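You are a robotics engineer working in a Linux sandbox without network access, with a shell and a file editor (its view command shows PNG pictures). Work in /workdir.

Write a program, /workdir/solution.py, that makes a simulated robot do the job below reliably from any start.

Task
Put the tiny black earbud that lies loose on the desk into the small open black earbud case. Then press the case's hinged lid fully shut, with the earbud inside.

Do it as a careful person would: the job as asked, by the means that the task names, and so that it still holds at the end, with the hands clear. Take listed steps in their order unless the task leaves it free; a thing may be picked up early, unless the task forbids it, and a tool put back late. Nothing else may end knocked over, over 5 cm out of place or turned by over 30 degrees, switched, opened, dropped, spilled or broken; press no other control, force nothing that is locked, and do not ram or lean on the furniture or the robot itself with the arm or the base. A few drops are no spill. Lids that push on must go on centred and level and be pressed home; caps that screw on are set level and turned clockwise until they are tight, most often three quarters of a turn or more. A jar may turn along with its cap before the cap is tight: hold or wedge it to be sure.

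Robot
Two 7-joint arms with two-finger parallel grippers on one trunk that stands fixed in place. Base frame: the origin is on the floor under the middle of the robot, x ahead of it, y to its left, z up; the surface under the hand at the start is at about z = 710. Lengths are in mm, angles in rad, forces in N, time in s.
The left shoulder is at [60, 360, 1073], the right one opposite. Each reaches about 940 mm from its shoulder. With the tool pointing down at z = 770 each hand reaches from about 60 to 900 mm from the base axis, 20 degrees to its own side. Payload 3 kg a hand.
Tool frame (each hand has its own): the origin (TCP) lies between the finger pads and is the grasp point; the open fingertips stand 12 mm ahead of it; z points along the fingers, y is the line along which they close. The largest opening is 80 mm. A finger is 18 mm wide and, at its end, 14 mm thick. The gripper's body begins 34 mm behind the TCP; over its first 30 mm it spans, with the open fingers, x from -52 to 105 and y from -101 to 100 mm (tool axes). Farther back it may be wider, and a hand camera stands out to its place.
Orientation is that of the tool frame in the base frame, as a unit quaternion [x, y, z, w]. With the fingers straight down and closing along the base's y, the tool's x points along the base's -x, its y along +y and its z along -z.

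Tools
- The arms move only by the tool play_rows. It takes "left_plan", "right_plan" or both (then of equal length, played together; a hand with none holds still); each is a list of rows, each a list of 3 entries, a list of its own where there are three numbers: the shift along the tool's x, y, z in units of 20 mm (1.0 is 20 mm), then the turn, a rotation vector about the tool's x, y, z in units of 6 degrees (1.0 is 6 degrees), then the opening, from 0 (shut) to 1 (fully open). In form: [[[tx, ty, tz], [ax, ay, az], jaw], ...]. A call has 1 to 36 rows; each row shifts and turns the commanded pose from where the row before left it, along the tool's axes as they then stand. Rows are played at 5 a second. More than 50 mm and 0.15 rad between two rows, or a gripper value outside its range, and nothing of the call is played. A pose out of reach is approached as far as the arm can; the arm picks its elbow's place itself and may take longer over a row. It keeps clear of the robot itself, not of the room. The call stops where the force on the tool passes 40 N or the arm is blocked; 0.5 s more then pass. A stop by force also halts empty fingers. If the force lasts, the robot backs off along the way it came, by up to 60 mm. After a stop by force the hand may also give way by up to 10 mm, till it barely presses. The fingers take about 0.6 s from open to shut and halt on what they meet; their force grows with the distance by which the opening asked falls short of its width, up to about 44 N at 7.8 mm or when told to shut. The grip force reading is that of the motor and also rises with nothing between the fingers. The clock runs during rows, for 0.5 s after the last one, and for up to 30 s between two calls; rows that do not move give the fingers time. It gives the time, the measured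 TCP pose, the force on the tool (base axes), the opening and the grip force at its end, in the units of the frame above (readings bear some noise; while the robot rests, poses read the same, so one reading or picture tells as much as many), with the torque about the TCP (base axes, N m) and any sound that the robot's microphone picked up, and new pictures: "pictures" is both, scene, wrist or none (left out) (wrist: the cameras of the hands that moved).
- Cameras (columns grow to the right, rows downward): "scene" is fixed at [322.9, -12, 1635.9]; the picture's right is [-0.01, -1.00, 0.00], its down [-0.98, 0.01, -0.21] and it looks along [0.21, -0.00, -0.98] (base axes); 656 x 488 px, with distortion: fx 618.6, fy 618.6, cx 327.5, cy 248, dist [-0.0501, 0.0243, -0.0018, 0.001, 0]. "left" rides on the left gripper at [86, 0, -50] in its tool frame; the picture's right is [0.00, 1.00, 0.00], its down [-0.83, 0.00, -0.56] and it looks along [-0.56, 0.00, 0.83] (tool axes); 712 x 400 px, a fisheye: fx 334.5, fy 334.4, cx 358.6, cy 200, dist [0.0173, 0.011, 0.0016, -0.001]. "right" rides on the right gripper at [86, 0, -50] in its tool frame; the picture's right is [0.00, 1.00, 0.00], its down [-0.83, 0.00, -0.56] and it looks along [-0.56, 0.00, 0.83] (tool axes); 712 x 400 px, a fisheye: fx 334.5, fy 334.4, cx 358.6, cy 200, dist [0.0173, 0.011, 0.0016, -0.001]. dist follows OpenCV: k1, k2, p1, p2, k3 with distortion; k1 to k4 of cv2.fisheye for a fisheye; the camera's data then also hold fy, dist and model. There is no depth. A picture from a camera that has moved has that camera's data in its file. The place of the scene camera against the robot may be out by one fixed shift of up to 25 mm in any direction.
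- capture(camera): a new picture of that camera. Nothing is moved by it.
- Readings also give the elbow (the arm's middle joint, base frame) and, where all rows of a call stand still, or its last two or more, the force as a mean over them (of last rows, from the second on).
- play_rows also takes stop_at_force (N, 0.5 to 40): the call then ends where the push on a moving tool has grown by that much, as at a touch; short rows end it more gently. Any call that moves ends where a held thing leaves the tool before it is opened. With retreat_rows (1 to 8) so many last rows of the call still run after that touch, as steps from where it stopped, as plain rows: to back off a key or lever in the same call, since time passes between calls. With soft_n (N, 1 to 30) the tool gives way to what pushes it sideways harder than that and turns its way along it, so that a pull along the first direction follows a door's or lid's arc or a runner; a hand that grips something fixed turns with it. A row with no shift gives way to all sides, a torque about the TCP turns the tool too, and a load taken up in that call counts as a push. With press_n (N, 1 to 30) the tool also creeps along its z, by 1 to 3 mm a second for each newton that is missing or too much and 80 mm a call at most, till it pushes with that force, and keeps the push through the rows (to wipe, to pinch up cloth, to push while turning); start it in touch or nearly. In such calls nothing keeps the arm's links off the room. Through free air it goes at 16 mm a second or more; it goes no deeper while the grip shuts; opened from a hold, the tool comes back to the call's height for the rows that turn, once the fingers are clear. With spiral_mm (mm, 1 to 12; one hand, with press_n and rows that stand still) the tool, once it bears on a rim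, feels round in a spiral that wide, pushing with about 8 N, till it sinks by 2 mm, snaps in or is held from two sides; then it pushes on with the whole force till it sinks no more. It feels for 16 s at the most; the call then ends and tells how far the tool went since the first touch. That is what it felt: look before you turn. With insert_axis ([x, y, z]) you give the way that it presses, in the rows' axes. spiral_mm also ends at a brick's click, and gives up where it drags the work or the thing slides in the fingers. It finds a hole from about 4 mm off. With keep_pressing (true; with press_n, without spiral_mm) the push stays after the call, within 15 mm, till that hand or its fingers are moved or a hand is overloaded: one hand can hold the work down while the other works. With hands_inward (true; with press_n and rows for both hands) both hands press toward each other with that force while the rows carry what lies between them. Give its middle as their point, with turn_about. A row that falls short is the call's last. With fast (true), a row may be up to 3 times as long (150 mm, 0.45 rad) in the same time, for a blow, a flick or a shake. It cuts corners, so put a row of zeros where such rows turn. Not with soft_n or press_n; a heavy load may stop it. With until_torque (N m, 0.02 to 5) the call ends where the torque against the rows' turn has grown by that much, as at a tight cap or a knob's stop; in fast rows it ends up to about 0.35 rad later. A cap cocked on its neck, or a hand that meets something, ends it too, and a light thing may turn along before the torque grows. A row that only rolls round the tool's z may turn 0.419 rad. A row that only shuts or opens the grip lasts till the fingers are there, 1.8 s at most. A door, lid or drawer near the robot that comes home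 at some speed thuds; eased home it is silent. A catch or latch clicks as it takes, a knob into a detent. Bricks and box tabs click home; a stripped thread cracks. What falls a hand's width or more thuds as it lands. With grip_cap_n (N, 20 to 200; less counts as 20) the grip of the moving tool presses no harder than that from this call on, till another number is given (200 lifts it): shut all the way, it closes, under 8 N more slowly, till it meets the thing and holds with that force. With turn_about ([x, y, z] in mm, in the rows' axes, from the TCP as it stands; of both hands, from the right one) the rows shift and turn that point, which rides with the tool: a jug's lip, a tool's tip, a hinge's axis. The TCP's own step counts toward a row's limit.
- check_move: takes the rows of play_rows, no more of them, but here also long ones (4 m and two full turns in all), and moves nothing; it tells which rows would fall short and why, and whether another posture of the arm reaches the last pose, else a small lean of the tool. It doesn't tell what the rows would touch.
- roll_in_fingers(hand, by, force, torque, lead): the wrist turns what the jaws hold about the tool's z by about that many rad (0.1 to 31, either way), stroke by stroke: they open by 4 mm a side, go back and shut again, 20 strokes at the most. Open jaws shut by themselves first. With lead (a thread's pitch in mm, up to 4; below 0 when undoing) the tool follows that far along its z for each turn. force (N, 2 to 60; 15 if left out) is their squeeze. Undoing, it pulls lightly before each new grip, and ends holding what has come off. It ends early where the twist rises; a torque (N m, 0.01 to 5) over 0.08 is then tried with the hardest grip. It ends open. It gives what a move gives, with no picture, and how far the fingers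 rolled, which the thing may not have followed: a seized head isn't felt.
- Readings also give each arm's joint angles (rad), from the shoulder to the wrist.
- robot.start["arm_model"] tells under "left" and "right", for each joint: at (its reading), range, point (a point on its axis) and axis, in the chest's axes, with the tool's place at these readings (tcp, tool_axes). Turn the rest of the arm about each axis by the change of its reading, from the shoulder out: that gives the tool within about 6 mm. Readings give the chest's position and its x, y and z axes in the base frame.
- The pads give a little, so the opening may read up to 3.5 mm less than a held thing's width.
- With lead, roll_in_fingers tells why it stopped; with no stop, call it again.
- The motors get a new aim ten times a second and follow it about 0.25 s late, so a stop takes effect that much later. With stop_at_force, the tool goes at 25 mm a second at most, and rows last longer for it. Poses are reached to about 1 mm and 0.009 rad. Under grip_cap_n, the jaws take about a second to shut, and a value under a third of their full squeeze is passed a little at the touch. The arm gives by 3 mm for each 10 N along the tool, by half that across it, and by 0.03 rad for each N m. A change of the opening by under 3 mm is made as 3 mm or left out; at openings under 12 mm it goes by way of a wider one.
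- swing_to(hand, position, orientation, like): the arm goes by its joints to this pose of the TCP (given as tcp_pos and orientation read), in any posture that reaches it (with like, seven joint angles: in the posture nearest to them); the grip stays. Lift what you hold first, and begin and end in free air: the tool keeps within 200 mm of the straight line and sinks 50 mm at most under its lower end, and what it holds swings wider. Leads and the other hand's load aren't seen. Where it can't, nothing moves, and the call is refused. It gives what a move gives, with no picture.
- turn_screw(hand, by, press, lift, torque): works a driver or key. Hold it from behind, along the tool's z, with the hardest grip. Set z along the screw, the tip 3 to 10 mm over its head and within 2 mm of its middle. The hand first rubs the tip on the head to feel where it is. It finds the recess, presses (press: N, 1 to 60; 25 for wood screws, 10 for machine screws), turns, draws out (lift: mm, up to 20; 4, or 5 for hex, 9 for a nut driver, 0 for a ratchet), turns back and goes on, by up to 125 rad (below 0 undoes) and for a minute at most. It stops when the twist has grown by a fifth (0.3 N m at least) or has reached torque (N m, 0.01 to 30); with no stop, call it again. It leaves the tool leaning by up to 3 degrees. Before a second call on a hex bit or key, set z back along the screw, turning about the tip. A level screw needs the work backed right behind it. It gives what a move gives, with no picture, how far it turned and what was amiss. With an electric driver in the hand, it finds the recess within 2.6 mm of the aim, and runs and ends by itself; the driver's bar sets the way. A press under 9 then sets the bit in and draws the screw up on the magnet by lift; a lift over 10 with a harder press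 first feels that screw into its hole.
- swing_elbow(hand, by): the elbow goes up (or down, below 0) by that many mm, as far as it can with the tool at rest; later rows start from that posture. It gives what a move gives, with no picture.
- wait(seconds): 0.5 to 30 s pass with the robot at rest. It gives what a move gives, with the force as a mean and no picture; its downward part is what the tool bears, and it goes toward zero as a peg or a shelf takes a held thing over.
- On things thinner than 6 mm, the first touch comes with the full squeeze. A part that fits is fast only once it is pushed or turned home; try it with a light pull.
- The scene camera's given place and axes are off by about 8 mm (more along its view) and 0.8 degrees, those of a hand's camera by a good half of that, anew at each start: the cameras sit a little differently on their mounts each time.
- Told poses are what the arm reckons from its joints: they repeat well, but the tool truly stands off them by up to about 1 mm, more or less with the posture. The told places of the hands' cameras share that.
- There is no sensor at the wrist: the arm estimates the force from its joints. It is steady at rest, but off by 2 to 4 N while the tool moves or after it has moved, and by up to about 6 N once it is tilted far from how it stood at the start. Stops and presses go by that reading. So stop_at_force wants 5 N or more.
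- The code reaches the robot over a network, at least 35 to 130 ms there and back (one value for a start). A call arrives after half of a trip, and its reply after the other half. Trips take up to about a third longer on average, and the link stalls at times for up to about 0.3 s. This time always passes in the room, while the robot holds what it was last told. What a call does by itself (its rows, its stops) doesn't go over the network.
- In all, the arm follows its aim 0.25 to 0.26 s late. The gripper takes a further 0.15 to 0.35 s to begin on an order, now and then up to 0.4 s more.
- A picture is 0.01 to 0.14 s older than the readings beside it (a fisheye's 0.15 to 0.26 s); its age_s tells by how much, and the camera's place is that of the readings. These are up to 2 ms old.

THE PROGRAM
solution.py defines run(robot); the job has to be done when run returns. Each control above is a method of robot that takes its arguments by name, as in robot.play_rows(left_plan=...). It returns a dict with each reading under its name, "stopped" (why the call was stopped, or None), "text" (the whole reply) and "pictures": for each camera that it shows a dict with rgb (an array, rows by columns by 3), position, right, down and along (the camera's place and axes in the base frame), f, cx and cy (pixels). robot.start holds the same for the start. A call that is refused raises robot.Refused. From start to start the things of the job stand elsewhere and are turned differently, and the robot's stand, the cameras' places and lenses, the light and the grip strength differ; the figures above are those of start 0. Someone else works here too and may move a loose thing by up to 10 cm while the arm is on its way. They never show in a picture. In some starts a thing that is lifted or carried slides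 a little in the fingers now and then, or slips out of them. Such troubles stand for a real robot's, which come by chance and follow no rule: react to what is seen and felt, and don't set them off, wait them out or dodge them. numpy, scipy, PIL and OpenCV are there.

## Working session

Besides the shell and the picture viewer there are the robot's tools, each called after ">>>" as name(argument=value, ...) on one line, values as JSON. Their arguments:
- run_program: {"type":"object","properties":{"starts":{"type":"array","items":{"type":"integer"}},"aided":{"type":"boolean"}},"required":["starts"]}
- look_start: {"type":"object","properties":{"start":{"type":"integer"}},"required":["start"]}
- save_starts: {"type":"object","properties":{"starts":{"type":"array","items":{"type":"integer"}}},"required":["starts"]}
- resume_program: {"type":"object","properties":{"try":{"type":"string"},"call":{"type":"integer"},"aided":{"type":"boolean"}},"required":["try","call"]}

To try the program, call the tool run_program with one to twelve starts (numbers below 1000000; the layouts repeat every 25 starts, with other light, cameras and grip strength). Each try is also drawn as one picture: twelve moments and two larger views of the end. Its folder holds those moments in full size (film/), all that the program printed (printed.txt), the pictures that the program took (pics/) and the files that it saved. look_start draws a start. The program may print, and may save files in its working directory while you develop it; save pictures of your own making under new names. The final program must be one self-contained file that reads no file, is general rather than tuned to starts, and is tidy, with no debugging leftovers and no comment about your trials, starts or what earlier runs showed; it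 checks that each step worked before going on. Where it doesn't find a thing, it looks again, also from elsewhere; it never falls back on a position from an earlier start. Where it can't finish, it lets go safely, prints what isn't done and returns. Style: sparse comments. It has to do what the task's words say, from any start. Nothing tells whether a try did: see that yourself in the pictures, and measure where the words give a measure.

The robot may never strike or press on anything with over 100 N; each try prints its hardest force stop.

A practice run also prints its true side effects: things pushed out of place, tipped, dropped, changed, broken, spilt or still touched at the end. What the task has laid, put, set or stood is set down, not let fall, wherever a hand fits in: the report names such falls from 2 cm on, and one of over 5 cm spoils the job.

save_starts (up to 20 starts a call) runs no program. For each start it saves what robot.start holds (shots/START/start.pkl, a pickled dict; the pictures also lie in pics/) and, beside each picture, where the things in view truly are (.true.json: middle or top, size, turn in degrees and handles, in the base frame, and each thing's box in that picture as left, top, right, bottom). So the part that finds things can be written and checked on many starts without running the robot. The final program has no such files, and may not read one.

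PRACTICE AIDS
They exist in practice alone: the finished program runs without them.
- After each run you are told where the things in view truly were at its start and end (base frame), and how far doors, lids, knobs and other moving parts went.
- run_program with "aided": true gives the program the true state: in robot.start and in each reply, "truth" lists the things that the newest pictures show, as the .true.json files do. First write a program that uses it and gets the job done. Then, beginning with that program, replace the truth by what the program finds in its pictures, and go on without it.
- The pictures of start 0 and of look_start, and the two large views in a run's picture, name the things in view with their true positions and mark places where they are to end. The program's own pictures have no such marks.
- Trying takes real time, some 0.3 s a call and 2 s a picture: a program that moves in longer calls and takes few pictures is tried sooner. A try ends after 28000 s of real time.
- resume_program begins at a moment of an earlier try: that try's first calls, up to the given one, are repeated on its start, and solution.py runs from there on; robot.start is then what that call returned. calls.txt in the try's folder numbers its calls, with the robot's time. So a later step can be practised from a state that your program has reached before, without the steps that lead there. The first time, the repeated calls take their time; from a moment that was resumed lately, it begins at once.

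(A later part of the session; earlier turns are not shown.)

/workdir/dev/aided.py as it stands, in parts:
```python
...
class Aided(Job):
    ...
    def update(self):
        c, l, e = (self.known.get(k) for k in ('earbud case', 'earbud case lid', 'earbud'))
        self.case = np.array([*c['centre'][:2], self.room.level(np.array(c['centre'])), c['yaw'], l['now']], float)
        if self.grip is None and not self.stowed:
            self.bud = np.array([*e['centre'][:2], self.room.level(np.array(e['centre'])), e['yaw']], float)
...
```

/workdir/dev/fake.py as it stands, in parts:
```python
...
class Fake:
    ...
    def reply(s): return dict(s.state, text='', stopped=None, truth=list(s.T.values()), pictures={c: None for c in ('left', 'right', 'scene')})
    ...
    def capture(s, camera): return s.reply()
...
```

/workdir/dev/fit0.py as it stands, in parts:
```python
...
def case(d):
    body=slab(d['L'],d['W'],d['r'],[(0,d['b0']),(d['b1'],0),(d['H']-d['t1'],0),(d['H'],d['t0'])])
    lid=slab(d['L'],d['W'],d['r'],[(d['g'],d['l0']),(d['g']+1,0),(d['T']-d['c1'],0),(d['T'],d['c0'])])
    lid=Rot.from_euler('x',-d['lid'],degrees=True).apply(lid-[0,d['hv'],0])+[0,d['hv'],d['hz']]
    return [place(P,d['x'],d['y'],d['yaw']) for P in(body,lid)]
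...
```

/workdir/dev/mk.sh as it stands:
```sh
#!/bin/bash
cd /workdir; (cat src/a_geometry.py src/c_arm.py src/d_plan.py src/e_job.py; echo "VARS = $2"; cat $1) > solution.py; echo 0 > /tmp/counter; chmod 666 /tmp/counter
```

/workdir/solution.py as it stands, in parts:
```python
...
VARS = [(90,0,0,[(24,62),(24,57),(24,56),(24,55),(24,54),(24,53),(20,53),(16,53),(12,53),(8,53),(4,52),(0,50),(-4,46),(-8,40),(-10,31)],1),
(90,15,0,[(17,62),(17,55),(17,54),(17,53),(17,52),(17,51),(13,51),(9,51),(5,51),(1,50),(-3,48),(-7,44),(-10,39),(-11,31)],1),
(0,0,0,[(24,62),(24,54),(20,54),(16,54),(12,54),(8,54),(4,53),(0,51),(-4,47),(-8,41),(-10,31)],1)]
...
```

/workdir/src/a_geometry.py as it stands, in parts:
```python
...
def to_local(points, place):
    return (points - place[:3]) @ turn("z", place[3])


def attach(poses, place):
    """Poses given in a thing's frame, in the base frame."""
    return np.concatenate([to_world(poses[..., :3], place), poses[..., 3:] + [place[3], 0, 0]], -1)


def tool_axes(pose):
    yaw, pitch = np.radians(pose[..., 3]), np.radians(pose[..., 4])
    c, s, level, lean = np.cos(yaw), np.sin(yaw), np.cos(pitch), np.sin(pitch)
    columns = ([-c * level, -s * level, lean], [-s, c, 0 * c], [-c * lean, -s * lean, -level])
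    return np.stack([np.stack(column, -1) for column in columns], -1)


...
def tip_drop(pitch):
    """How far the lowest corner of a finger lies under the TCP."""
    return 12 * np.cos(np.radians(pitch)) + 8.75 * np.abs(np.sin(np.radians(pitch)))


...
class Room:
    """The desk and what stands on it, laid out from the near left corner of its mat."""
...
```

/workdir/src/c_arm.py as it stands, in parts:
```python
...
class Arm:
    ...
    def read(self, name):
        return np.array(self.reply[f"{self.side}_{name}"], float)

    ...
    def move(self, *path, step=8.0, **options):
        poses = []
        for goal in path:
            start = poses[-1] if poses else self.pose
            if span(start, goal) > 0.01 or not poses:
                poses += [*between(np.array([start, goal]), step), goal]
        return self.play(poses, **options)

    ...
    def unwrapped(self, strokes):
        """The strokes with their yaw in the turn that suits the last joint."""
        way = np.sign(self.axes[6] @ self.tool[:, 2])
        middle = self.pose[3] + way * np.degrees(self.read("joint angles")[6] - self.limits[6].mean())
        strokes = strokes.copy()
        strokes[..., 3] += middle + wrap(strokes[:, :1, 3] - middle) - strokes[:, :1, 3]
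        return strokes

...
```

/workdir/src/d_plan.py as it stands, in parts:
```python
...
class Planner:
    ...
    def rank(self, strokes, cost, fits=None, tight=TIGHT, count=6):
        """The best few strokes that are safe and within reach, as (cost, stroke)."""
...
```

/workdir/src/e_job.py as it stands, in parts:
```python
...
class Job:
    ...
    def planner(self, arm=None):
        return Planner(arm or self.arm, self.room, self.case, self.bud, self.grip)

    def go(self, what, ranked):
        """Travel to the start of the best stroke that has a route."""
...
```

>>> run_program(starts=[0,25,50], aided=true)

```text
start 0: the program ran to its end; ended at 29 s after 21 calls; force stops 0; side effects: earbud lid is still touched; picture: runs/009_start0/film.png
truly, at the start (base frame, mm): earbud middle [641.0, -9.0, 716.0], turned -13.0 degrees; earbud case middle [559.0, -15.0, 720.0], turned 133.0 degrees; earbud case lid middle [539.0, -34.0, 747.0], turned to 100.0 degrees (shut 0.0, open 100.0); microphone forearm middle [656.0, 240.0, 884.0], turned to -0.0 degrees (shut -40.0, open 60.0); microphone arm middle [585.0, 246.0, 813.0], turned to 0.0 degrees (shut -50.0, open 15.0); microphone mute button middle [571.0, 140.0, 893.0], slid to -0.0 (shut 0.0, open 2.0); microphone middle [564.0, 124.0, 860.0], turned to -0.0 degrees (shut -10.0, open 45.0); headset middle [650.0, 385.0, 801.0], turned -90.0 degrees; left ctrl key middle [556.0, -296.0, 729.0], slid to -0.0 (shut 0.0, open 3.0); sys key middle [556.0, -320.0, 729.0], slid to -0.0 (shut 0.0, open 3.0); left shift key middle [575.0, -305.0, 730.0], slid to -0.0 (shut 0.0, open 3.0); left alt key middle [556.0, -343.0, 729.0], slid to -0.0 (shut 0.0, open 3.0); z key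 middle [575.0, -336.0, 730.0], slid to -0.0 (shut 0.0, open 3.0); caps key middle [594.0, -301.0, 731.0], slid to -0.0 (shut 0.0, open 3.0); a key middle [594.0, -327.0, 731.0], slid to -0.0 (shut 0.0, open 3.0); x key middle [575.0, -355.0, 730.0], slid to -0.0 (shut 0.0, open 3.0)
truly, at the end (base frame, mm): earbud middle [641.0, -9.0, 716.0], turned -13.0 degrees; earbud case middle [560.0, -15.0, 720.0], turned 133.0 degrees; earbud case lid middle [560.0, -15.0, 736.0], turned to -0.0 degrees (shut 0.0, open 100.0); microphone forearm middle [656.0, 240.0, 884.0], turned to -0.0 degrees (shut -40.0, open 60.0); microphone middle [564.0, 124.0, 860.0], turned to -0.0 degrees (shut -10.0, open 45.0); microphone arm middle [585.0, 246.0, 813.0], turned to 0.0 degrees (shut -50.0, open 15.0); microphone mute button middle [571.0, 140.0, 893.0], slid to -0.0 (shut 0.0, open 2.0); steel tumbler middle [761.0, 6.0, 796.0], turned -90.0 degrees; headset middle [650.0, 385.0, 801.0], turned -90.0 degrees; brown phone middle [807.0, -159.0, 828.0], turned 1.0 degrees; tick key middle [632.0, -294.0, 733.0], slid to -0.0 (shut 0.0, open 3.0); tab key middle [613.0, -298.0, 732.0], slid to -0.0 (shut 0.0, open 3.0); caps key middle [594.0, -301.0, 731.0], slid to -0.0 (shut 0.0, open 3.0); esc key middle [651.0, -294.0, 734.0], slid to -0.0 (shut 0.0, open 3.0); one key middle [632.0, -313.0, 733.0], slid to -0.0 (shut 0.0, open 3.0); function one key middle [651.0, -313.0, 734.0], slid to -0.0 (shut 0.0, open 3.0)
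truly, parts that move: earbud case lid turns from 0 (shut) to 100 (open) degrees: 100 at the start, -0 to 100 on the way, -0 at the end; microphone forearm turns from -40 (shut) to 60 (open) degrees: -0 at the start, -0 to -0 on the way, -0 at the end; microphone arm turns from -50 (shut) to 15 (open) degrees: 0 at the start, 0 to 0 on the way, 0 at the end; microphone mute button slides from 0 (shut) to 2 (open) mm: -0 at the start, -0 to -0 on the way, -0 at the end; microphone turns from -10 (shut) to 45 (open) degrees: -0 at the start, -0 to -0 on the way, -0 at the end; left ctrl key slides from 0 (shut) to 3 (open) mm: -0 at the start, -0 to -0 on the way, -0 at the end; sys key slides from 0 (shut) to 3 (open) mm: -0 at the start, -0 to -0 on the way, -0 at the end; left shift key slides from 0 (shut) to 3 (open) mm: -0 at the start, -0 to -0 on the way, -0 at the end
variant 2 (0, 0, 0, [(24, 62), (24, 54), (20, 54), (16, 54), (12, 54), (8, 54), (4, 53), (0, 51), (-4, 47), (-8, 41), (-10, 31)], 1)
   (24, 54) [ 0.  0. 10.] 0.0 0 lid 99.2 [ 1.2 -0.6  4.6]
   (20, 54) [ 0.  0. 10.] 0.0 0 lid 92.7 [ 0.  -0.4  7.1]
   (16, 54) [-1. -1. 10.] 0.0 0 lid 87.2 [ 0.3 -3.   5.4]
   (12, 54) [-1. -1. 10.] 0.0 0 lid 81.5 [-0.3 -1.   8.1]
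   (8, 54) [-1. -1. 10.] 0.0 0 lid 75.3 [-0.6 -0.5  9.4]
heard: click   (4, 53) [-1. -0. 11.] 0.0 3 lid -0.0 [ 1.6 -0.5  1.2]
   (0, 51) [-1.  1. 10.] 0.0 0 lid -0.0 [1.2 0.  1.2]
   (-4, 47) [-1.  1. 10.] 0.0 0 lid -0.0 [ 0.8 -0.2  2. ]
   (-8, 41) [-1.  1. 10.] 0.0 0 lid -0.0 [ 0.9 -1.2  1.7]
   (-10, 31) [-1. -1. 10.] 0.0 0 lid -0.0 [-0.2 -1.7  7.9]

start 25: the program crashed; ended at 0 s after 0 calls; force stops 0; side effects: none; picture: runs/009_start25/film.png
truly, at the start (base frame, mm): earbud middle [641.0, -9.0, 716.0], turned -13.0 degrees; earbud case middle [559.0, -15.0, 720.0], turned 133.0 degrees; earbud case lid middle [539.0, -34.0, 747.0], turned to 100.0 degrees (shut 0.0, open 100.0); microphone mute button middle [571.0, 140.0, 893.0], slid to -0.0 (shut 0.0, open 2.0); microphone middle [564.0, 124.0, 860.0], turned to -0.0 degrees (shut -10.0, open 45.0); microphone arm middle [585.0, 246.0, 813.0], turned to 0.0 degrees (shut -50.0, open 15.0); microphone forearm middle [656.0, 240.0, 884.0], turned to -0.0 degrees (shut -40.0, open 60.0); tab key middle [613.0, -298.0, 732.0], slid to -0.0 (shut 0.0, open 3.0); tick key middle [632.0, -294.0, 733.0], slid to -0.0 (shut 0.0, open 3.0); caps key middle [594.0, -301.0, 731.0], slid to -0.0 (shut 0.0, open 3.0); esc key middle [651.0, -294.0, 734.0], slid to -0.0 (shut 0.0, open 3.0); left shift key middle [575.0, -305.0, 730.0], slid to -0.0 (shut 0.0, open 3.0); one key middle [632.0, -313.0, 733.0], slid to -0.0 (shut 0.0, open 3.0); q key middle [613.0, -322.0, 732.0], slid to -0.0 (shut 0.0, open 3.0); left ctrl key middle [556.0, -296.0, 729.0], slid to -0.0 (shut 0.0, open 3.0); a key middle [594.0, -327.0, 731.0], slid to -0.0 (shut 0.0, open 3.0)
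truly, at the end (base frame, mm): earbud middle [641.0, -9.0, 716.0], turned -13.0 degrees; earbud case middle [559.0, -15.0, 720.0], turned 133.0 degrees; earbud case lid middle [539.0, -34.0, 747.0], turned to 100.0 degrees (shut 0.0, open 100.0); microphone mute button middle [571.0, 140.0, 893.0], slid to -0.0 (shut 0.0, open 2.0); microphone middle [564.0, 124.0, 860.0], turned to -0.0 degrees (shut -10.0, open 45.0); microphone arm middle [585.0, 246.0, 813.0], turned to 0.0 degrees (shut -50.0, open 15.0); microphone forearm middle [656.0, 240.0, 884.0], turned to -0.0 degrees (shut -40.0, open 60.0); tab key middle [613.0, -298.0, 732.0], slid to -0.0 (shut 0.0, open 3.0); tick key middle [632.0, -294.0, 733.0], slid to -0.0 (shut 0.0, open 3.0); caps key middle [594.0, -301.0, 731.0], slid to -0.0 (shut 0.0, open 3.0); esc key middle [651.0, -294.0, 734.0], slid to -0.0 (shut 0.0, open 3.0); left shift key middle [575.0, -305.0, 730.0], slid to -0.0 (shut 0.0, open 3.0); one key middle [632.0, -313.0, 733.0], slid to -0.0 (shut 0.0, open 3.0); q key middle [613.0, -322.0, 732.0], slid to -0.0 (shut 0.0, open 3.0); left ctrl key middle [556.0, -296.0, 729.0], slid to -0.0 (shut 0.0, open 3.0); a key middle [594.0, -327.0, 731.0], slid to -0.0 (shut 0.0, open 3.0)
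truly, parts that move: earbud case lid turns from 0 (shut) to 100 (open) degrees: 100 at the start, 100 to 100 on the way, 100 at the end; microphone mute button slides from 0 (shut) to 2 (open) mm: -0 at the start, -0 to -0 on the way, -0 at the end; microphone turns from -10 (shut) to 45 (open) degrees: -0 at the start, -0 to -0 on the way, -0 at the end; microphone arm turns from -50 (shut) to 15 (open) degrees: 0 at the start, 0 to 0 on the way, 0 at the end; microphone forearm turns from -40 (shut) to 60 (open) degrees: -0 at the start, -0 to -0 on the way, -0 at the end; tab key slides from 0 (shut) to 3 (open) mm: -0 at the start, -0 to -0 on the way, -0 at the end; tick key slides from 0 (shut) to 3 (open) mm: -0 at the start, -0 to -0 on the way, -0 at the end; caps key slides from 0 (shut) to 3 (open) mm: -0 at the start, -0 to -0 on the way, -0 at the end
variant 0 (90, 0, 0, [(24, 62), (24, 57), (24, 56), (24, 55), (24, 54), (24, 53), (20, 53), (16, 53), (12, 53), (8, 53), (4, 52), (0, 50), (-4, 46), (-8, 40), (-10, 31)], 1)
Traceback (most recent call last):
  File "solution.py", line 807, in run
    job.go('x', job.planner().rank(stroke[None], np.zeros(1)))
    ~~~~~~^^^^^^^^^^^^^^^^^^^^^^^^^^^^^^^^^^^^^^^^^^^^^^^^^^^^
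  File "solution.py", line 696, in go
    raise OutOfReach(f"no safe way to {what}")
<run_path>.OutOfReach: no safe way to x

start 50: the program ran to its end; ended at 33 s after 28 calls; force stops 0; side effects: none; picture: runs/009_start50/film.png
truly, at the start (base frame, mm): earbud middle [641.0, -9.0, 716.0], turned -13.0 degrees; earbud case middle [559.0, -15.0, 720.0], turned 133.0 degrees; earbud case lid middle [539.0, -34.0, 747.0], turned to 100.0 degrees (shut 0.0, open 100.0); microphone forearm middle [656.0, 240.0, 884.0], turned to -0.0 degrees (shut -40.0, open 60.0); microphone mute button middle [571.0, 140.0, 893.0], slid to -0.0 (shut 0.0, open 2.0); microphone arm middle [585.0, 246.0, 813.0], turned to 0.0 degrees (shut -50.0, open 15.0); microphone middle [564.0, 124.0, 860.0], turned to -0.0 degrees (shut -10.0, open 45.0); headset middle [650.0, 385.0, 801.0], turned -90.0 degrees; left ctrl key middle [556.0, -296.0, 729.0], slid to -0.0 (shut 0.0, open 3.0); sys key middle [556.0, -320.0, 729.0], slid to -0.0 (shut 0.0, open 3.0); left shift key middle [575.0, -305.0, 730.0], slid to -0.0 (shut 0.0, open 3.0); caps key middle [594.0, -301.0, 731.0], slid to -0.0 (shut 0.0, open 3.0); left alt key middle [556.0, -343.0, 729.0], slid to -0.0 (shut 0.0, open 3.0); z key middle [575.0, -336.0, 730.0], slid to -0.0 (shut 0.0, open 3.0); a key middle [594.0, -327.0, 731.0], slid to -0.0 (shut 0.0, open 3.0); tab key middle [613.0, -298.0, 732.0], slid to -0.0 (shut 0.0, open 3.0)
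truly, at the end (base frame, mm): earbud middle [641.0, -9.0, 716.0], turned -13.0 degrees; earbud case middle [559.0, -15.0, 720.0], turned 133.0 degrees; earbud case lid middle [539.0, -34.0, 747.0], turned to 100.0 degrees (shut 0.0, open 100.0); microphone forearm middle [656.0, 240.0, 884.0], turned to -0.0 degrees (shut -40.0, open 60.0); microphone middle [564.0, 124.0, 860.0], turned to -0.0 degrees (shut -10.0, open 45.0); microphone mute button middle [571.0, 140.0, 893.0], slid to -0.0 (shut 0.0, open 2.0); microphone arm middle [585.0, 246.0, 813.0], turned to 0.0 degrees (shut -50.0, open 15.0); steel tumbler middle [761.0, 6.0, 796.0], turned -90.0 degrees; headset middle [650.0, 385.0, 801.0], turned -90.0 degrees; left ctrl key middle [556.0, -296.0, 729.0], slid to -0.0 (shut 0.0, open 3.0); brown phone middle [807.0, -159.0, 828.0], turned 1.0 degrees; tick key middle [632.0, -294.0, 733.0], slid to -0.0 (shut 0.0, open 3.0); tab key middle [613.0, -298.0, 732.0], slid to -0.0 (shut 0.0, open 3.0); caps key middle [594.0, -301.0, 731.0], slid to -0.0 (shut 0.0, open 3.0); esc key middle [651.0, -294.0, 734.0], slid to -0.0 (shut 0.0, open 3.0); left shift key middle [575.0, -305.0, 730.0], slid to -0.0 (shut 0.0, open 3.0)
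truly, parts that move: earbud case lid turns from 0 (shut) to 100 (open) degrees: 100 at the start, 100 to 100 on the way, 100 at the end; microphone forearm turns from -40 (shut) to 60 (open) degrees: -0 at the start, -0 to -0 on the way, -0 at the end; microphone mute button slides from 0 (shut) to 2 (open) mm: -0 at the start, -0 to -0 on the way, -0 at the end; microphone arm turns from -50 (shut) to 15 (open) degrees: 0 at the start, 0 to 0 on the way, 0 at the end; microphone turns from -10 (shut) to 45 (open) degrees: -0 at the start, -0 to -0 on the way, -0 at the end; left ctrl key slides from 0 (shut) to 3 (open) mm: -0 at the start, -0 to -0 on the way, -0 at the end; sys key slides from 0 (shut) to 3 (open) mm: -0 at the start, -0 to -0 on the way, -0 at the end; left shift key slides from 0 (shut) to 3 (open) mm: -0 at the start, -0 to -0 on the way, -0 at the end
variant 1 (90, 15, 0, [(17, 62), (17, 55), (17, 54), (17, 53), (17, 52), (17, 51), (13, 51), (9, 51), (5, 51), (1, 50), (-3, 48), (-7, 44), (-10, 39), (-11, 31)], 1)
   (17, 55) [ 0.  0. 10.] 0.0 0 lid 100.0 [ 0.  -0.2  0.8]
   (17, 54) [ 0.  0. 10.] 0.0 0 lid 100.0 [0.  0.3 1.1]
   (17, 53) [ 0.  0. 10.] 0.0 0 lid 100.0 [-0.1  0.6  1.4]
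   (17, 52) [ 0.  0. 10.] 0.0 0 lid 100.0 [0.2 0.4 1.2]
   (17, 51) [ 0.  0. 10.] 0.0 0 lid 100.0 [-0.3  0.   1.4]
   (13, 51) [ 0.  0. 10.] 0.0 0 lid 100.0 [-1.2 -1.7  0.6]
   (9, 51) [ 0.  0. 10.] 0.0 0 lid 100.0 [-1.4 -1.5  1.1]
   (5, 51) [ 0.  0. 10.] 0.0 0 lid 100.0 [-2.2 -2.   1. ]
   (1, 50) [ 0.  0. 10.] 0.0 0 lid 100.0 [-2.2 -2.2  0.6]
   (-3, 48) [ 0.  0. 10.] 0.0 0 lid 100.0 [-0.8 -1.1  0. ]
   (-7, 44) [ 0.  0. 10.] 0.0 0 lid 100.0 [ 0.  -1.6  0.3]
   (-10, 39) [ 0.  0. 10.] 0.0 0 lid 100.0 [-0.2 -2.2  0.2]
   (-11, 31) [ 0.  0. 10.] 0.0 0 lid 100.0 [-1.1  0.1  1.2]
```

```bash
cd /workdir && cat > dev/x_lid2.py <<'EOF'

def truth_of(reply):
    return {t['name']: t for t in reply.get('truth') or []}
def ridge(angle):
    s, c = np.sin(np.radians(angle)), np.cos(np.radians(angle))
    return 20 + 35 * s + 11.5 * max(c, 0)
def run(robot):
    n = int(open('/tmp/counter').read()); open('/tmp/counter', 'w').write(str(n + 1))
    yaw, pitch, side, v0, deltas = VARS[n % len(VARS)]
    print('variant', n, VARS[n % len(VARS)])
    job = Job(robot); T = truth_of(robot.start); arm = job.arm
    job.room = Room(np.array([442.5, -92.5, 710, 0.]))
    c = T['earbud case']; job.case = case = np.array([*c['centre'][:2], 710, c['yaw'], 100.])
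    job.bud = np.r_[T['earbud']['centre'][:2], 710, 0]
    def at(v, h):
        p = np.array([0, 0, h + tip_drop(pitch), yaw, pitch, 80 * abs(side)], float)
        p[:2] = np.array([0, v]) - (tool_axes(p) @ [-8.75 * np.sign(pitch), 47 * side, 12])[:2]
        return arm.unwrapped(attach(p[None, None], case))[0, 0]
    job.go('x', job.planner().rank(at(v0, 64)[None, None], np.zeros(1)))
    tip = lambda: arm.read('tcp_pos')[2] - 710 - tip_drop(pitch)
    def tell(tag):
        r = robot.capture(camera='right'); T.update(truth_of(r)); c = T['earbud case']
        print('  ', np.round(tag, 1), to_local(np.array(c['centre']), case).round(0), c['yaw'] - case[3], c['tilt'], 'lid', T['earbud case lid']['now'], arm.read('ft_force'), 'tip %.1f' % tip())
    arm.move(at(v0, 57), step=3, hold=2); f0 = arm.read('ft_force')[2]
    for h in np.arange(54.5, 49, -.8):
        arm.move(at(v0, h), step=1.5, hold=2); print('   probe %.1f %.1f %.1f' % (h, tip(), arm.read('ft_force')[2] - f0))
        if tip() - h > 1.1 and arm.read('ft_force')[2] - f0 > 3: break
    off = tip() - ridge(100); v = v0; last = 100
    for angle in (92, 84, 76, 68, 60, 50, 40, 28, 14, 0):
        v -= np.radians(last - angle) * (ridge((last + angle) / 2) - 20); last = angle
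        h = ridge(angle) + off - np.interp(angle, [0, 50, 72, 92], deltas)
        print(arm.move(at(v, h), step=1.5), end=''); tell((angle, v, h))
    arm.move(at(v, 60), step=6); tell(0)
EOF
dev/mk.sh dev/x_lid2.py "[(0,0,0,30,(2,3,1,1.5)),(0,-35,0,30,(2,3,1,1.5)),(-45,-25,0,30,(2,3,1,1.5)),(90,25,0,26,(2,3,1,1.5))]"
```

```text
(no output)
```

>>> run_program(starts=[0,25,50,75], aided=true)

```text
start 0: the program ran to its end; ended at 35 s after 27 calls; force stops 0; side effects: none; picture: runs/010_start0/film.png
truly, at the start (base frame, mm): earbud middle [641.0, -9.0, 716.0], turned -13.0 degrees; earbud case middle [559.0, -15.0, 720.0], turned 133.0 degrees; earbud case lid middle [539.0, -34.0, 747.0], turned to 100.0 degrees (shut 0.0, open 100.0); microphone forearm middle [656.0, 240.0, 884.0], turned to -0.0 degrees (shut -40.0, open 60.0); microphone arm middle [585.0, 246.0, 813.0], turned to 0.0 degrees (shut -50.0, open 15.0); microphone mute button middle [571.0, 140.0, 893.0], slid to -0.0 (shut 0.0, open 2.0); microphone middle [564.0, 124.0, 860.0], turned to -0.0 degrees (shut -10.0, open 45.0); headset middle [650.0, 385.0, 801.0], turned -90.0 degrees; left ctrl key middle [556.0, -296.0, 729.0], slid to -0.0 (shut 0.0, open 3.0); sys key middle [556.0, -320.0, 729.0], slid to -0.0 (shut 0.0, open 3.0); left shift key middle [575.0, -305.0, 730.0], slid to -0.0 (shut 0.0, open 3.0); left alt key middle [556.0, -343.0, 729.0], slid to -0.0 (shut 0.0, open 3.0); z key middle [575.0, -336.0, 730.0], slid to -0.0 (shut 0.0, open 3.0); caps key middle [594.0, -301.0, 731.0], slid to -0.0 (shut 0.0, open 3.0); a key middle [594.0, -327.0, 731.0], slid to -0.0 (shut 0.0, open 3.0); x key middle [575.0, -355.0, 730.0], slid to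 -0.0 (shut 0.0, open 3.0)
truly, at the end (base frame, mm): earbud middle [641.0, -9.0, 716.0], turned -13.0 degrees; earbud case middle [555.0, -20.0, 720.0], turned 133.0 degrees; earbud case lid middle [555.0, -20.0, 736.0], turned to -0.0 degrees (shut 0.0, open 100.0); microphone forearm middle [656.0, 240.0, 884.0], turned to -0.0 degrees (shut -40.0, open 60.0); microphone middle [564.0, 124.0, 860.0], turned to -0.0 degrees (shut -10.0, open 45.0); microphone arm middle [585.0, 246.0, 813.0], turned to 0.0 degrees (shut -50.0, open 15.0); microphone mute button middle [571.0, 140.0, 893.0], slid to -0.0 (shut 0.0, open 2.0); steel tumbler middle [761.0, 6.0, 796.0], turned -90.0 degrees; headset middle [650.0, 385.0, 801.0], turned -90.0 degrees; brown phone middle [807.0, -159.0, 828.0], turned 1.0 degrees; tick key middle [632.0, -294.0, 733.0], slid to -0.0 (shut 0.0, open 3.0); tab key middle [613.0, -298.0, 732.0], slid to -0.0 (shut 0.0, open 3.0); caps key middle [594.0, -301.0, 731.0], slid to -0.0 (shut 0.0, open 3.0); esc key middle [651.0, -294.0, 734.0], slid to -0.0 (shut 0.0, open 3.0); one key middle [632.0, -313.0, 733.0], slid to -0.0 (shut 0.0, open 3.0); function one key middle [651.0, -313.0, 734.0], slid to -0.0 (shut 0.0, open 3.0)
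truly, parts that move: earbud case lid turns from 0 (shut) to 100 (open) degrees: 100 at the start, -0 to 100 on the way, -0 at the end; microphone forearm turns from -40 (shut) to 60 (open) degrees: -0 at the start, -0 to -0 on the way, -0 at the end; microphone arm turns from -50 (shut) to 15 (open) degrees: 0 at the start, 0 to 0 on the way, 0 at the end; microphone mute button slides from 0 (shut) to 2 (open) mm: -0 at the start, -0 to -0 on the way, -0 at the end; microphone turns from -10 (shut) to 45 (open) degrees: -0 at the start, -0 to -0 on the way, -0 at the end; left ctrl key slides from 0 (shut) to 3 (open) mm: -0 at the start, -0 to -0 on the way, -0 at the end; sys key slides from 0 (shut) to 3 (open) mm: -0 at the start, -0 to -0 on the way, -0 at the end; left shift key slides from 0 (shut) to 3 (open) mm: -0 at the start, -0 to -0 on the way, -0 at the end
variant 1 (0, -35, 0, 30, (2, 3, 1, 1.5))
   probe 54.5 54.9 2.1
   probe 53.7 54.9 2.6
   probe 52.9 54.7 4.5
   [92.  25.1 53.7] [-1. -1. 10.] 0.0 0 lid 91.2 [-0.8 -1.3  6.8] tip 56.0
   [84.  20.2 54.9] [-1. -1. 10.] 0.0 0 lid 85.0 [-0.2 -0.9  4.3] tip 56.7
   [76.  15.1 55.8] [-1. -1. 10.] 0.0 0 lid 77.5 [ 0.6 -1.7  3.8] tip 57.6
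   [68.  10.  55.6] [-1. -1. 10.] 0.0 0 lid 69.7 [ 0.5 -1.8  5.8] tip 57.1
   [60.   4.9 54.2] [-1.  6. 10.] 0.0 0 lid 13.6 [ 0.9 -2.1 -0.1] tip 54.1
   [50.  -1.3 51.4] [-1.  6. 10.] 0.0 0 lid 13.6 [ 1.6 -1.1  0.2] tip 51.7
   [40.  -7.  48.7] [-1.  6. 10.] 0.0 0 lid 13.6 [ 0.  -1.4  0.9] tip 48.9
   [ 28.  -13.1  44.2] [-1.  6. 10.] 0.0 0 lid 13.6 [ 1.1 -0.7  0.8] tip 45.0
heard: click   [ 14.  -18.8  37.5] [-1.  6. 10.] 0.0 0 lid 0.1 [ 0.  -1.8 -0.3] tip 38.1
   [  0.  -22.6  29.7] [-1.  6. 10.] 0.0 2 lid -0.0 [ 0.4 -1.7  4.1] tip 32.2
   0 [-1.  6. 10.] 0.0 0 lid -0.0 [ 1.2  0.2 -1. ] tip 60.4

start 25: the program ran to its end; ended at 34 s after 26 calls; force stops 0; side effects: microphone is still touched; picture: runs/010_start25/film.png
truly, at the start (base frame, mm): earbud middle [641.0, -9.0, 716.0], turned -13.0 degrees; earbud case middle [559.0, -15.0, 720.0], turned 133.0 degrees; earbud case lid middle [539.0, -34.0, 747.0], turned to 100.0 degrees (shut 0.0, open 100.0); microphone mute button middle [571.0, 140.0, 893.0], slid to -0.0 (shut 0.0, open 2.0); microphone middle [564.0, 124.0, 860.0], turned to -0.0 degrees (shut -10.0, open 45.0); microphone arm middle [585.0, 246.0, 813.0], turned to 0.0 degrees (shut -50.0, open 15.0); microphone forearm middle [656.0, 240.0, 884.0], turned to -0.0 degrees (shut -40.0, open 60.0); tab key middle [613.0, -298.0, 732.0], slid to -0.0 (shut 0.0, open 3.0); tick key middle [632.0, -294.0, 733.0], slid to -0.0 (shut 0.0, open 3.0); caps key middle [594.0, -301.0, 731.0], slid to -0.0 (shut 0.0, open 3.0); esc key middle [651.0, -294.0, 734.0], slid to -0.0 (shut 0.0, open 3.0); left shift key middle [575.0, -305.0, 730.0], slid to -0.0 (shut 0.0, open 3.0); one key middle [632.0, -313.0, 733.0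], slid to -0.0 (shut 0.0, open 3.0); q key middle [613.0, -322.0, 732.0], slid to -0.0 (shut 0.0, open 3.0); left ctrl key middle [556.0, -296.0, 729.0], slid to -0.0 (shut 0.0, open 3.0); a key middle [594.0, -327.0, 731.0], slid to -0.0 (shut 0.0, open 3.0)
truly, at the end (base frame, mm): earbud middle [641.0, -9.0, 716.0], turned -13.0 degrees; earbud case middle [550.0, -22.0, 720.0], turned 134.0 degrees; earbud case lid middle [549.0, -24.0, 740.0], turned to 13.0 degrees (shut 0.0, open 100.0); microphone mute button middle [572.0, 142.0, 893.0], slid to -0.0 (shut 0.0, open 2.0); microphone middle [565.0, 125.0, 860.0], turned to -0.0 degrees (shut -10.0, open 45.0); steel tumbler middle [761.0, 6.0, 796.0], turned -90.0 degrees; microphone arm middle [585.0, 247.0, 813.0], turned to 0.7 degrees (shut -50.0, open 15.0); microphone forearm middle [656.0, 242.0, 884.0], turned to -0.1 degrees (shut -40.0, open 60.0); brown phone middle [807.0, -159.0, 828.0], turned 1.0 degrees; left ctrl key middle [556.0, -296.0, 729.0], slid to -0.0 (shut 0.0, open 3.0); tick key middle [632.0, -294.0, 733.0], slid to -0.0 (shut 0.0, open 3.0); tab key middle [613.0, -298.0, 732.0], slid to -0.0 (shut 0.0, open 3.0); caps key middle [594.0, -301.0, 731.0], slid to -0.0 (shut 0.0, open 3.0); esc key middle [651.0, -294.0, 734.0], slid to -0.0 (shut 0.0, open 3.0); left shift key middle [575.0, -305.0, 730.0], slid to -0.0 (shut 0.0, open 3.0); one key middle [632.0, -313.0, 733.0], slid to -0.0 (shut 0.0, open 3.0)
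truly, parts that move: earbud case lid turns from 0 (shut) to 100 (open) degrees: 100 at the start, 13 to 100 on the way, 13 at the end; microphone mute button slides from 0 (shut) to 2 (open) mm: -0 at the start, -0 to -0 on the way, -0 at the end; microphone turns from -10 (shut) to 45 (open) degrees: -0 at the start, -0 to -0 on the way, -0 at the end; microphone arm turns from -50 (shut) to 15 (open) degrees: 0 at the start, 0 to 0.7 on the way, 0.7 at the end; microphone forearm turns from -40 (shut) to 60 (open) degrees: -0 at the start, -0.1 to -0 on the way, -0.1 at the end; tab key slides from 0 (shut) to 3 (open) mm: -0 at the start, -0 to -0 on the way, -0 at the end; tick key slides from 0 (shut) to 3 (open) mm: -0 at the start, -0 to -0 on the way, -0 at the end; caps key slides from 0 (shut) to 3 (open) mm: -0 at the start, -0 to -0 on the way, -0 at the end
variant 0 (0, 0, 0, 30, (2, 3, 1, 1.5))
   probe 54.5 55.5 2.9
   probe 53.7 55.3 5.2
   [92.  25.1 54.3] [ 0.  0. 10.] 0.0 0 lid 92.6 [-0.5 -4.7  3.6] tip 56.3
   [84.  20.2 55.5] [ 0.  0. 10.] 0.0 0 lid 86.1 [ 0.1 -4.5  3.5] tip 57.0
   [76.  15.1 56.5] [ 1. -1. 10.] 0.0 0 lid 77.6 [ 0.8 -4.6  3.3] tip 57.7
   [68.  10.  56.2] [ 1. -1. 10.] 0.0 0 lid 68.8 [ 0.3 -3.9  4.1] tip 57.8
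   [60.   4.9 54.8] [ 1. 11. 10.] 1.0 0 lid 15.6 [ 0.2 -2.4 -0.1] tip 54.4
   [50.  -1.3 52. ] [ 1. 11. 10.] 1.0 0 lid 15.6 [-0.3 -2.7  0.4] tip 51.8
   [40.  -7.  49.3] [ 1. 11. 10.] 1.0 0 lid 15.6 [-0.7 -3.   0.2] tip 49.0
   [ 28.  -13.1  44.9] [ 1. 11. 10.] 1.0 0 lid 15.6 [ 0.  -2.4  0.1] tip 45.6
   [ 14.  -18.8  38.2] [ 1. 11. 10.] 1.0 0 lid 13.0 [-0.6 -2.6  0.3] tip 38.2
   [  0.  -22.6  30.3] [ 1. 11. 10.] 1.0 0 lid 13.0 [-0.4 -3.3  0.8] tip 31.0
   0 [ 1. 11. 10.] 1.0 0 lid 13.0 [-1.  -5.5 -4.1] tip 59.2

start 50: the program ran to its end; ended at 41 s after 32 calls; force stops 0; side effects: microphone is still touched; picture: runs/010_start50/film.png
truly, at the start (base frame, mm): earbud middle [641.0, -9.0, 716.0], turned -13.0 degrees; earbud case middle [559.0, -15.0, 720.0], turned 133.0 degrees; earbud case lid middle [539.0, -34.0, 747.0], turned to 100.0 degrees (shut 0.0, open 100.0); microphone forearm middle [656.0, 240.0, 884.0], turned to -0.0 degrees (shut -40.0, open 60.0); microphone mute button middle [571.0, 140.0, 893.0], slid to -0.0 (shut 0.0, open 2.0); microphone arm middle [585.0, 246.0, 813.0], turned to 0.0 degrees (shut -50.0, open 15.0); microphone middle [564.0, 124.0, 860.0], turned to -0.0 degrees (shut -10.0, open 45.0); headset middle [650.0, 385.0, 801.0], turned -90.0 degrees; left ctrl key middle [556.0, -296.0, 729.0], slid to -0.0 (shut 0.0, open 3.0); sys key middle [556.0, -320.0, 729.0], slid to -0.0 (shut 0.0, open 3.0); left shift key middle [575.0, -305.0, 730.0], slid to -0.0 (shut 0.0, open 3.0); caps key middle [594.0, -301.0, 731.0], slid to -0.0 (shut 0.0, open 3.0); left alt key middle [556.0, -343.0, 729.0], slid to -0.0 (shut 0.0, open 3.0); z key middle [575.0, -336.0, 730.0], slid to -0.0 (shut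 0.0, open 3.0); a key middle [594.0, -327.0, 731.0], slid to -0.0 (shut 0.0, open 3.0); tab key middle [613.0, -298.0, 732.0], slid to -0.0 (shut 0.0, open 3.0)
truly, at the end (base frame, mm): earbud middle [641.0, -9.0, 716.0], turned -13.0 degrees; earbud case middle [611.0, 57.0, 720.0], turned 140.0 degrees; earbud case lid middle [594.0, 36.0, 747.0], turned to 100.0 degrees (shut 0.0, open 100.0); microphone middle [565.0, 126.0, 860.0], turned to 0.1 degrees (shut -10.0, open 45.0); microphone forearm middle [655.0, 243.0, 884.0], turned to -0.3 degrees (shut -40.0, open 60.0); microphone mute button middle [572.0, 143.0, 893.0], slid to -0.0 (shut 0.0, open 2.0); steel tumbler middle [761.0, 6.0, 796.0], turned -90.0 degrees; microphone arm middle [585.0, 248.0, 813.0], turned to 1.0 degrees (shut -50.0, open 15.0); headset middle [650.0, 385.0, 801.0], turned -90.0 degrees; brown phone middle [807.0, -159.0, 828.0], turned 1.0 degrees; left ctrl key middle [556.0, -296.0, 729.0], slid to -0.0 (shut 0.0, open 3.0); tick key middle [632.0, -294.0, 733.0], slid to -0.0 (shut 0.0, open 3.0); tab key middle [613.0, -298.0, 732.0], slid to -0.0 (shut 0.0, open 3.0); caps key middle [594.0, -301.0, 731.0], slid to -0.0 (shut 0.0, open 3.0); esc key middle [651.0, -294.0, 734.0], slid to -0.0 (shut 0.0, open 3.0); left shift key middle [575.0, -305.0, 730.0], slid to -0.0 (shut 0.0, open 3.0)
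truly, parts that move: earbud case lid turns from 0 (shut) to 100 (open) degrees: 100 at the start, 100 to 100 on the way, 100 at the end; microphone forearm turns from -40 (shut) to 60 (open) degrees: -0 at the start, -0.3 to -0 on the way, -0.3 at the end; microphone mute button slides from 0 (shut) to 2 (open) mm: -0 at the start, -0 to -0 on the way, -0 at the end; microphone arm turns from -50 (shut) to 15 (open) degrees: 0 at the start, 0 to 1 on the way, 1 at the end; microphone turns from -10 (shut) to 45 (open) degrees: -0 at the start, -0 to 0.1 on the way, 0.1 at the end; left ctrl key slides from 0 (shut) to 3 (open) mm: -0 at the start, -0 to -0 on the way, -0 at the end; sys key slides from 0 (shut) to 3 (open) mm: -0 at the start, -0 to -0 on the way, -0 at the end; left shift key slides from 0 (shut) to 3 (open) mm: -0 at the start, -0 to -0 on the way, -0 at the end
variant 3 (90, 25, 0, 26, (2, 3, 1, 1.5))
   probe 54.5 54.6 -1.0
   probe 53.7 53.8 -0.8
   probe 52.9 52.8 -0.2
   probe 52.1 52.8 -0.1
   probe 51.3 51.8 -0.3
   probe 50.5 50.9 -0.7
   probe 49.7 49.9 -0.7
   [92.  21.1 48.9] [ 17. -87.  10.] 7.0 0 lid 100.0 [-1.7 -0.4  1.1] tip 49.3
   [84.  16.2 50.2] [ 17. -87.  10.] 7.0 0 lid 100.0 [-1.  -0.6  0. ] tip 50.7
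   [76.  11.1 51.1] [ 17. -87.  10.] 7.0 0 lid 100.0 [-0.7 -0.8 -0.2] tip 51.4
   [68.   6.  50.9] [ 17. -87.  10.] 7.0 0 lid 100.0 [-0.4 -2.1 -0.7] tip 51.6
   [60.   0.9 49.4] [ 17. -87.  10.] 7.0 0 lid 100.0 [-1.4 -2.2 -1. ] tip 49.6
   [50.  -5.3 46.7] [ 17. -87.  10.] 7.0 0 lid 100.0 [-1.2 -1.3 -0.2] tip 47.5
   [ 40. -11.  44.] [ 17. -87.  10.] 7.0 0 lid 100.0 [-1.3 -0.8  1.2] tip 44.3
   [ 28.  -17.1  39.5] [ 17. -87.  10.] 7.0 0 lid 100.0 [-2.  -1.   0.4] tip 39.7
   [ 14.  -22.8  32.8] [ 17. -87.  10.] 7.0 0 lid 100.0 [-1.2 -1.   1.4] tip 32.9
   [  0.  -26.6  25. ] [ 17. -87.  10.] 7.0 0 lid 100.0 [-0.7 -2.3  1.4] tip 24.8
   0 [ 17. -87.  10.] 7.0 0 lid 100.0 [-0.5 -1.3 -0.7] tip 60.2

start 75: the program ran to its end; ended at 40 s after 31 calls; force stops 0; side effects: earbud case was pushed out of place; picture: runs/010_start75/film.png
truly, at the start (base frame, mm): earbud middle [641.0, -9.0, 716.0], turned -13.0 degrees; earbud case middle [559.0, -15.0, 720.0], turned 133.0 degrees; earbud case lid middle [539.0, -34.0, 747.0], turned to 100.0 degrees (shut 0.0, open 100.0); microphone forearm middle [656.0, 240.0, 884.0], turned to -0.0 degrees (shut -40.0, open 60.0); microphone mute button middle [571.0, 140.0, 893.0], slid to -0.0 (shut 0.0, open 2.0); microphone middle [564.0, 124.0, 860.0], turned to -0.0 degrees (shut -10.0, open 45.0); microphone arm middle [585.0, 246.0, 813.0], turned to 0.0 degrees (shut -50.0, open 15.0); headset middle [650.0, 385.0, 801.0], turned -90.0 degrees; left ctrl key middle [556.0, -296.0, 729.0], slid to -0.0 (shut 0.0, open 3.0); sys key middle [556.0, -320.0, 729.0], slid to -0.0 (shut 0.0, open 3.0); left shift key middle [575.0, -305.0, 730.0], slid to -0.0 (shut 0.0, open 3.0); caps key middle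 [594.0, -301.0, 731.0], slid to -0.0 (shut 0.0, open 3.0); left alt key middle [556.0, -343.0, 729.0], slid to -0.0 (shut 0.0, open 3.0); z key middle [575.0, -336.0, 730.0], slid to -0.0 (shut 0.0, open 3.0); a key middle [594.0, -327.0, 731.0], slid to -0.0 (shut 0.0, open 3.0); tab key middle [613.0, -298.0, 732.0], slid to -0.0 (shut 0.0, open 3.0)
truly, at the end (base frame, mm): earbud middle [641.0, -9.0, 716.0], turned -13.0 degrees; earbud case middle [553.0, 64.0, 720.0], turned 153.0 degrees; earbud case lid middle [541.0, 40.0, 747.0], turned to 98.3 degrees (shut 0.0, open 100.0); microphone forearm middle [656.0, 240.0, 884.0], turned to -0.0 degrees (shut -40.0, open 60.0); microphone middle [564.0, 124.0, 860.0], turned to -0.0 degrees (shut -10.0, open 45.0); microphone mute button middle [571.0, 140.0, 893.0], slid to -0.0 (shut 0.0, open 2.0); steel tumbler middle [761.0, 6.0, 796.0], turned -90.0 degrees; microphone arm middle [585.0, 246.0, 813.0], turned to 0.0 degrees (shut -50.0, open 15.0); headset middle [650.0, 385.0, 801.0], turned -90.0 degrees; brown phone middle [807.0, -159.0, 828.0], turned 1.0 degrees; tick key middle [632.0, -294.0, 733.0], slid to -0.0 (shut 0.0, open 3.0); tab key middle [613.0, -298.0, 732.0], slid to -0.0 (shut 0.0, open 3.0); caps key middle [594.0, -301.0, 731.0], slid to -0.0 (shut 0.0, open 3.0); esc key middle [651.0, -294.0, 734.0], slid to -0.0 (shut 0.0, open 3.0); left shift key middle [575.0, -305.0, 730.0], slid to -0.0 (shut 0.0, open 3.0); one key middle [632.0, -313.0, 733.0], slid to -0.0 (shut 0.0, open 3.0)
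truly, parts that move: earbud case lid turns from 0 (shut) to 100 (open) degrees: 100 at the start, 98.3 to 100 on the way, 98.3 at the end; microphone forearm turns from -40 (shut) to 60 (open) degrees: -0 at the start, -0 to -0 on the way, -0 at the end; microphone mute button slides from 0 (shut) to 2 (open) mm: -0 at the start, -0 to -0 on the way, -0 at the end; microphone turns from -10 (shut) to 45 (open) degrees: -0 at the start, -0 to -0 on the way, -0 at the end; microphone arm turns from -50 (shut) to 15 (open) degrees: 0 at the start, 0 to 0 on the way, 0 at the end; left ctrl key slides from 0 (shut) to 3 (open) mm: -0 at the start, -0 to -0 on the way, -0 at the end; sys key slides from 0 (shut) to 3 (open) mm: -0 at the start, -0 to -0 on the way, -0 at the end; left shift key slides from 0 (shut) to 3 (open) mm: -0 at the start, -0 to -0 on the way, -0 at the end
variant 2 (-45, -25, 0, 30, (2, 3, 1, 1.5))
   probe 54.5 54.3 -1.2
   probe 53.7 53.8 -0.8
   probe 52.9 52.8 -1.3
   probe 52.1 52.0 -2.4
   probe 51.3 51.9 -2.3
   probe 50.5 50.9 -1.1
   probe 49.7 49.8 -0.7
   [92.  25.1 48.8] [ 56. -30.  10.] 18.0 0 lid 100.0 [-1.2 -1.6 -0.1] tip 49.0
   [84.  20.2 50.1] [ 56. -30.  10.] 18.0 0 lid 100.0 [-0.7 -1.1 -1.6] tip 50.5
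   [76.  15.1 51. ] [ 56. -30.  10.] 18.0 0 lid 100.0 [ 0.  -0.6 -1.2] tip 50.8
   [68.  10.  50.8] [ 56. -30.  10.] 18.0 0 lid 100.0 [-0.3 -2.1 -0.5] tip 50.8
   [60.   4.9 49.3] [ 56. -30.  10.] 18.0 0 lid 100.0 [-0.3 -0.1 -0.5] tip 49.3
   [50.  -1.3 46.6] [ 56. -32.  10.] 18.0 0 lid 100.0 [-0.7 -1.1  1.9] tip 47.2
   [40.  -7.  43.9] [ 58. -46.  10.] 17.0 0 lid 99.7 [-1.  -0.7 -1.3] tip 43.6
   [ 28.  -13.1  39.4] [ 58. -46.  10.] 17.0 0 lid 99.7 [-0.9 -0.5  0.9] tip 39.3
   [ 14.  -18.8  32.7] [ 59. -47.  10.] 18.0 0 lid 99.7 [ 0.2 -1.  -0.9] tip 32.1
   [  0.  -22.6  24.9] [ 60. -48.  10.] 19.0 0 lid 99.7 [-1.  -1.5  0.4] tip 24.4
   0 [ 62. -49.  10.] 20.0 0 lid 98.3 [-0.5 -0.7 -0.3] tip 59.5
```

```bash
cd /workdir && ls runs/010_start75/film runs/010_start50/film runs/010_start75/pics | head -70; head -14 runs/010_start75/calls.txt; python - <<'EOF'
import cv2,glob,numpy as np
rows=[]
for r in ('010_start50','010_start75'):
    f=sorted(glob.glob(f'/workdir/runs/{r}/film/*'))
    ims=[cv2.imread(x) for x in f[:5]]
    print([ (x.split('/')[-1],i.shape) for x,i in zip(f,ims)])
    rows.append(np.hstack([cv2.resize((255*(i/255.)**.6).astype(np.uint8),(400,298)) for i in ims[:4]]))
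cv2.imwrite('/tmp/a.png',np.vstack(rows))
EOF
```

```text
runs/010_start50/film:
00_0s.png
01_9s.png
02_9s.png
03_14s.png
04_20s.png
05_20s.png
06_26s.png
07_26s.png
08_31s.png
09_37s.png
10_37s.png
11_41s.png

runs/010_start75/film:
00_0s.png
01_6s.png
02_6s.png
03_12s.png
04_18s.png
05_18s.png
06_23s.png
07_23s.png
08_29s.png
09_35s.png
10_35s.png
11_40s.png

runs/010_start75/pics:
000_left.json
000_left.png
000_right.json
000_right.png
000_scene.json
000_scene.png
014_right.json
014_right.png
016_right.json
016_right.png
019_right.json
019_right.png
021_right.json
021_right.png
023_right.json
023_right.png
026_right.json
026_right.png
028_right.json
028_right.png
030_right.json
030_right.png
033_right.json
033_right.png
035_right.json
035_right.png
037_right.json
037_right.png
1 6.1 s play_rows
2 8.0 s play_rows
3 9.6 s play_rows
4 11.0 s play_rows
5 12.4 s play_rows
6 13.8 s play_rows
7 15.3 s play_rows
8 16.7 s play_rows
9 18.1 s play_rows
10 19.8 s play_rows
11 19.9 s capture
12 21.5 s play_rows
13 21.6 s capture
14 23.3 s play_rows
[('00_0s.png', (400, 640, 3)), ('01_9s.png', (400, 640, 3)), ('02_9s.png', (400, 640, 3)), ('03_14s.png', (400, 640, 3)), ('04_20s.png', (400, 640, 3))]
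[('00_0s.png', (400, 640, 3)), ('01_6s.png', (400, 640, 3)), ('02_6s.png', (400, 640, 3)), ('03_12s.png', (400, 640, 3)), ('04_18s.png', (400, 640, 3))]
```

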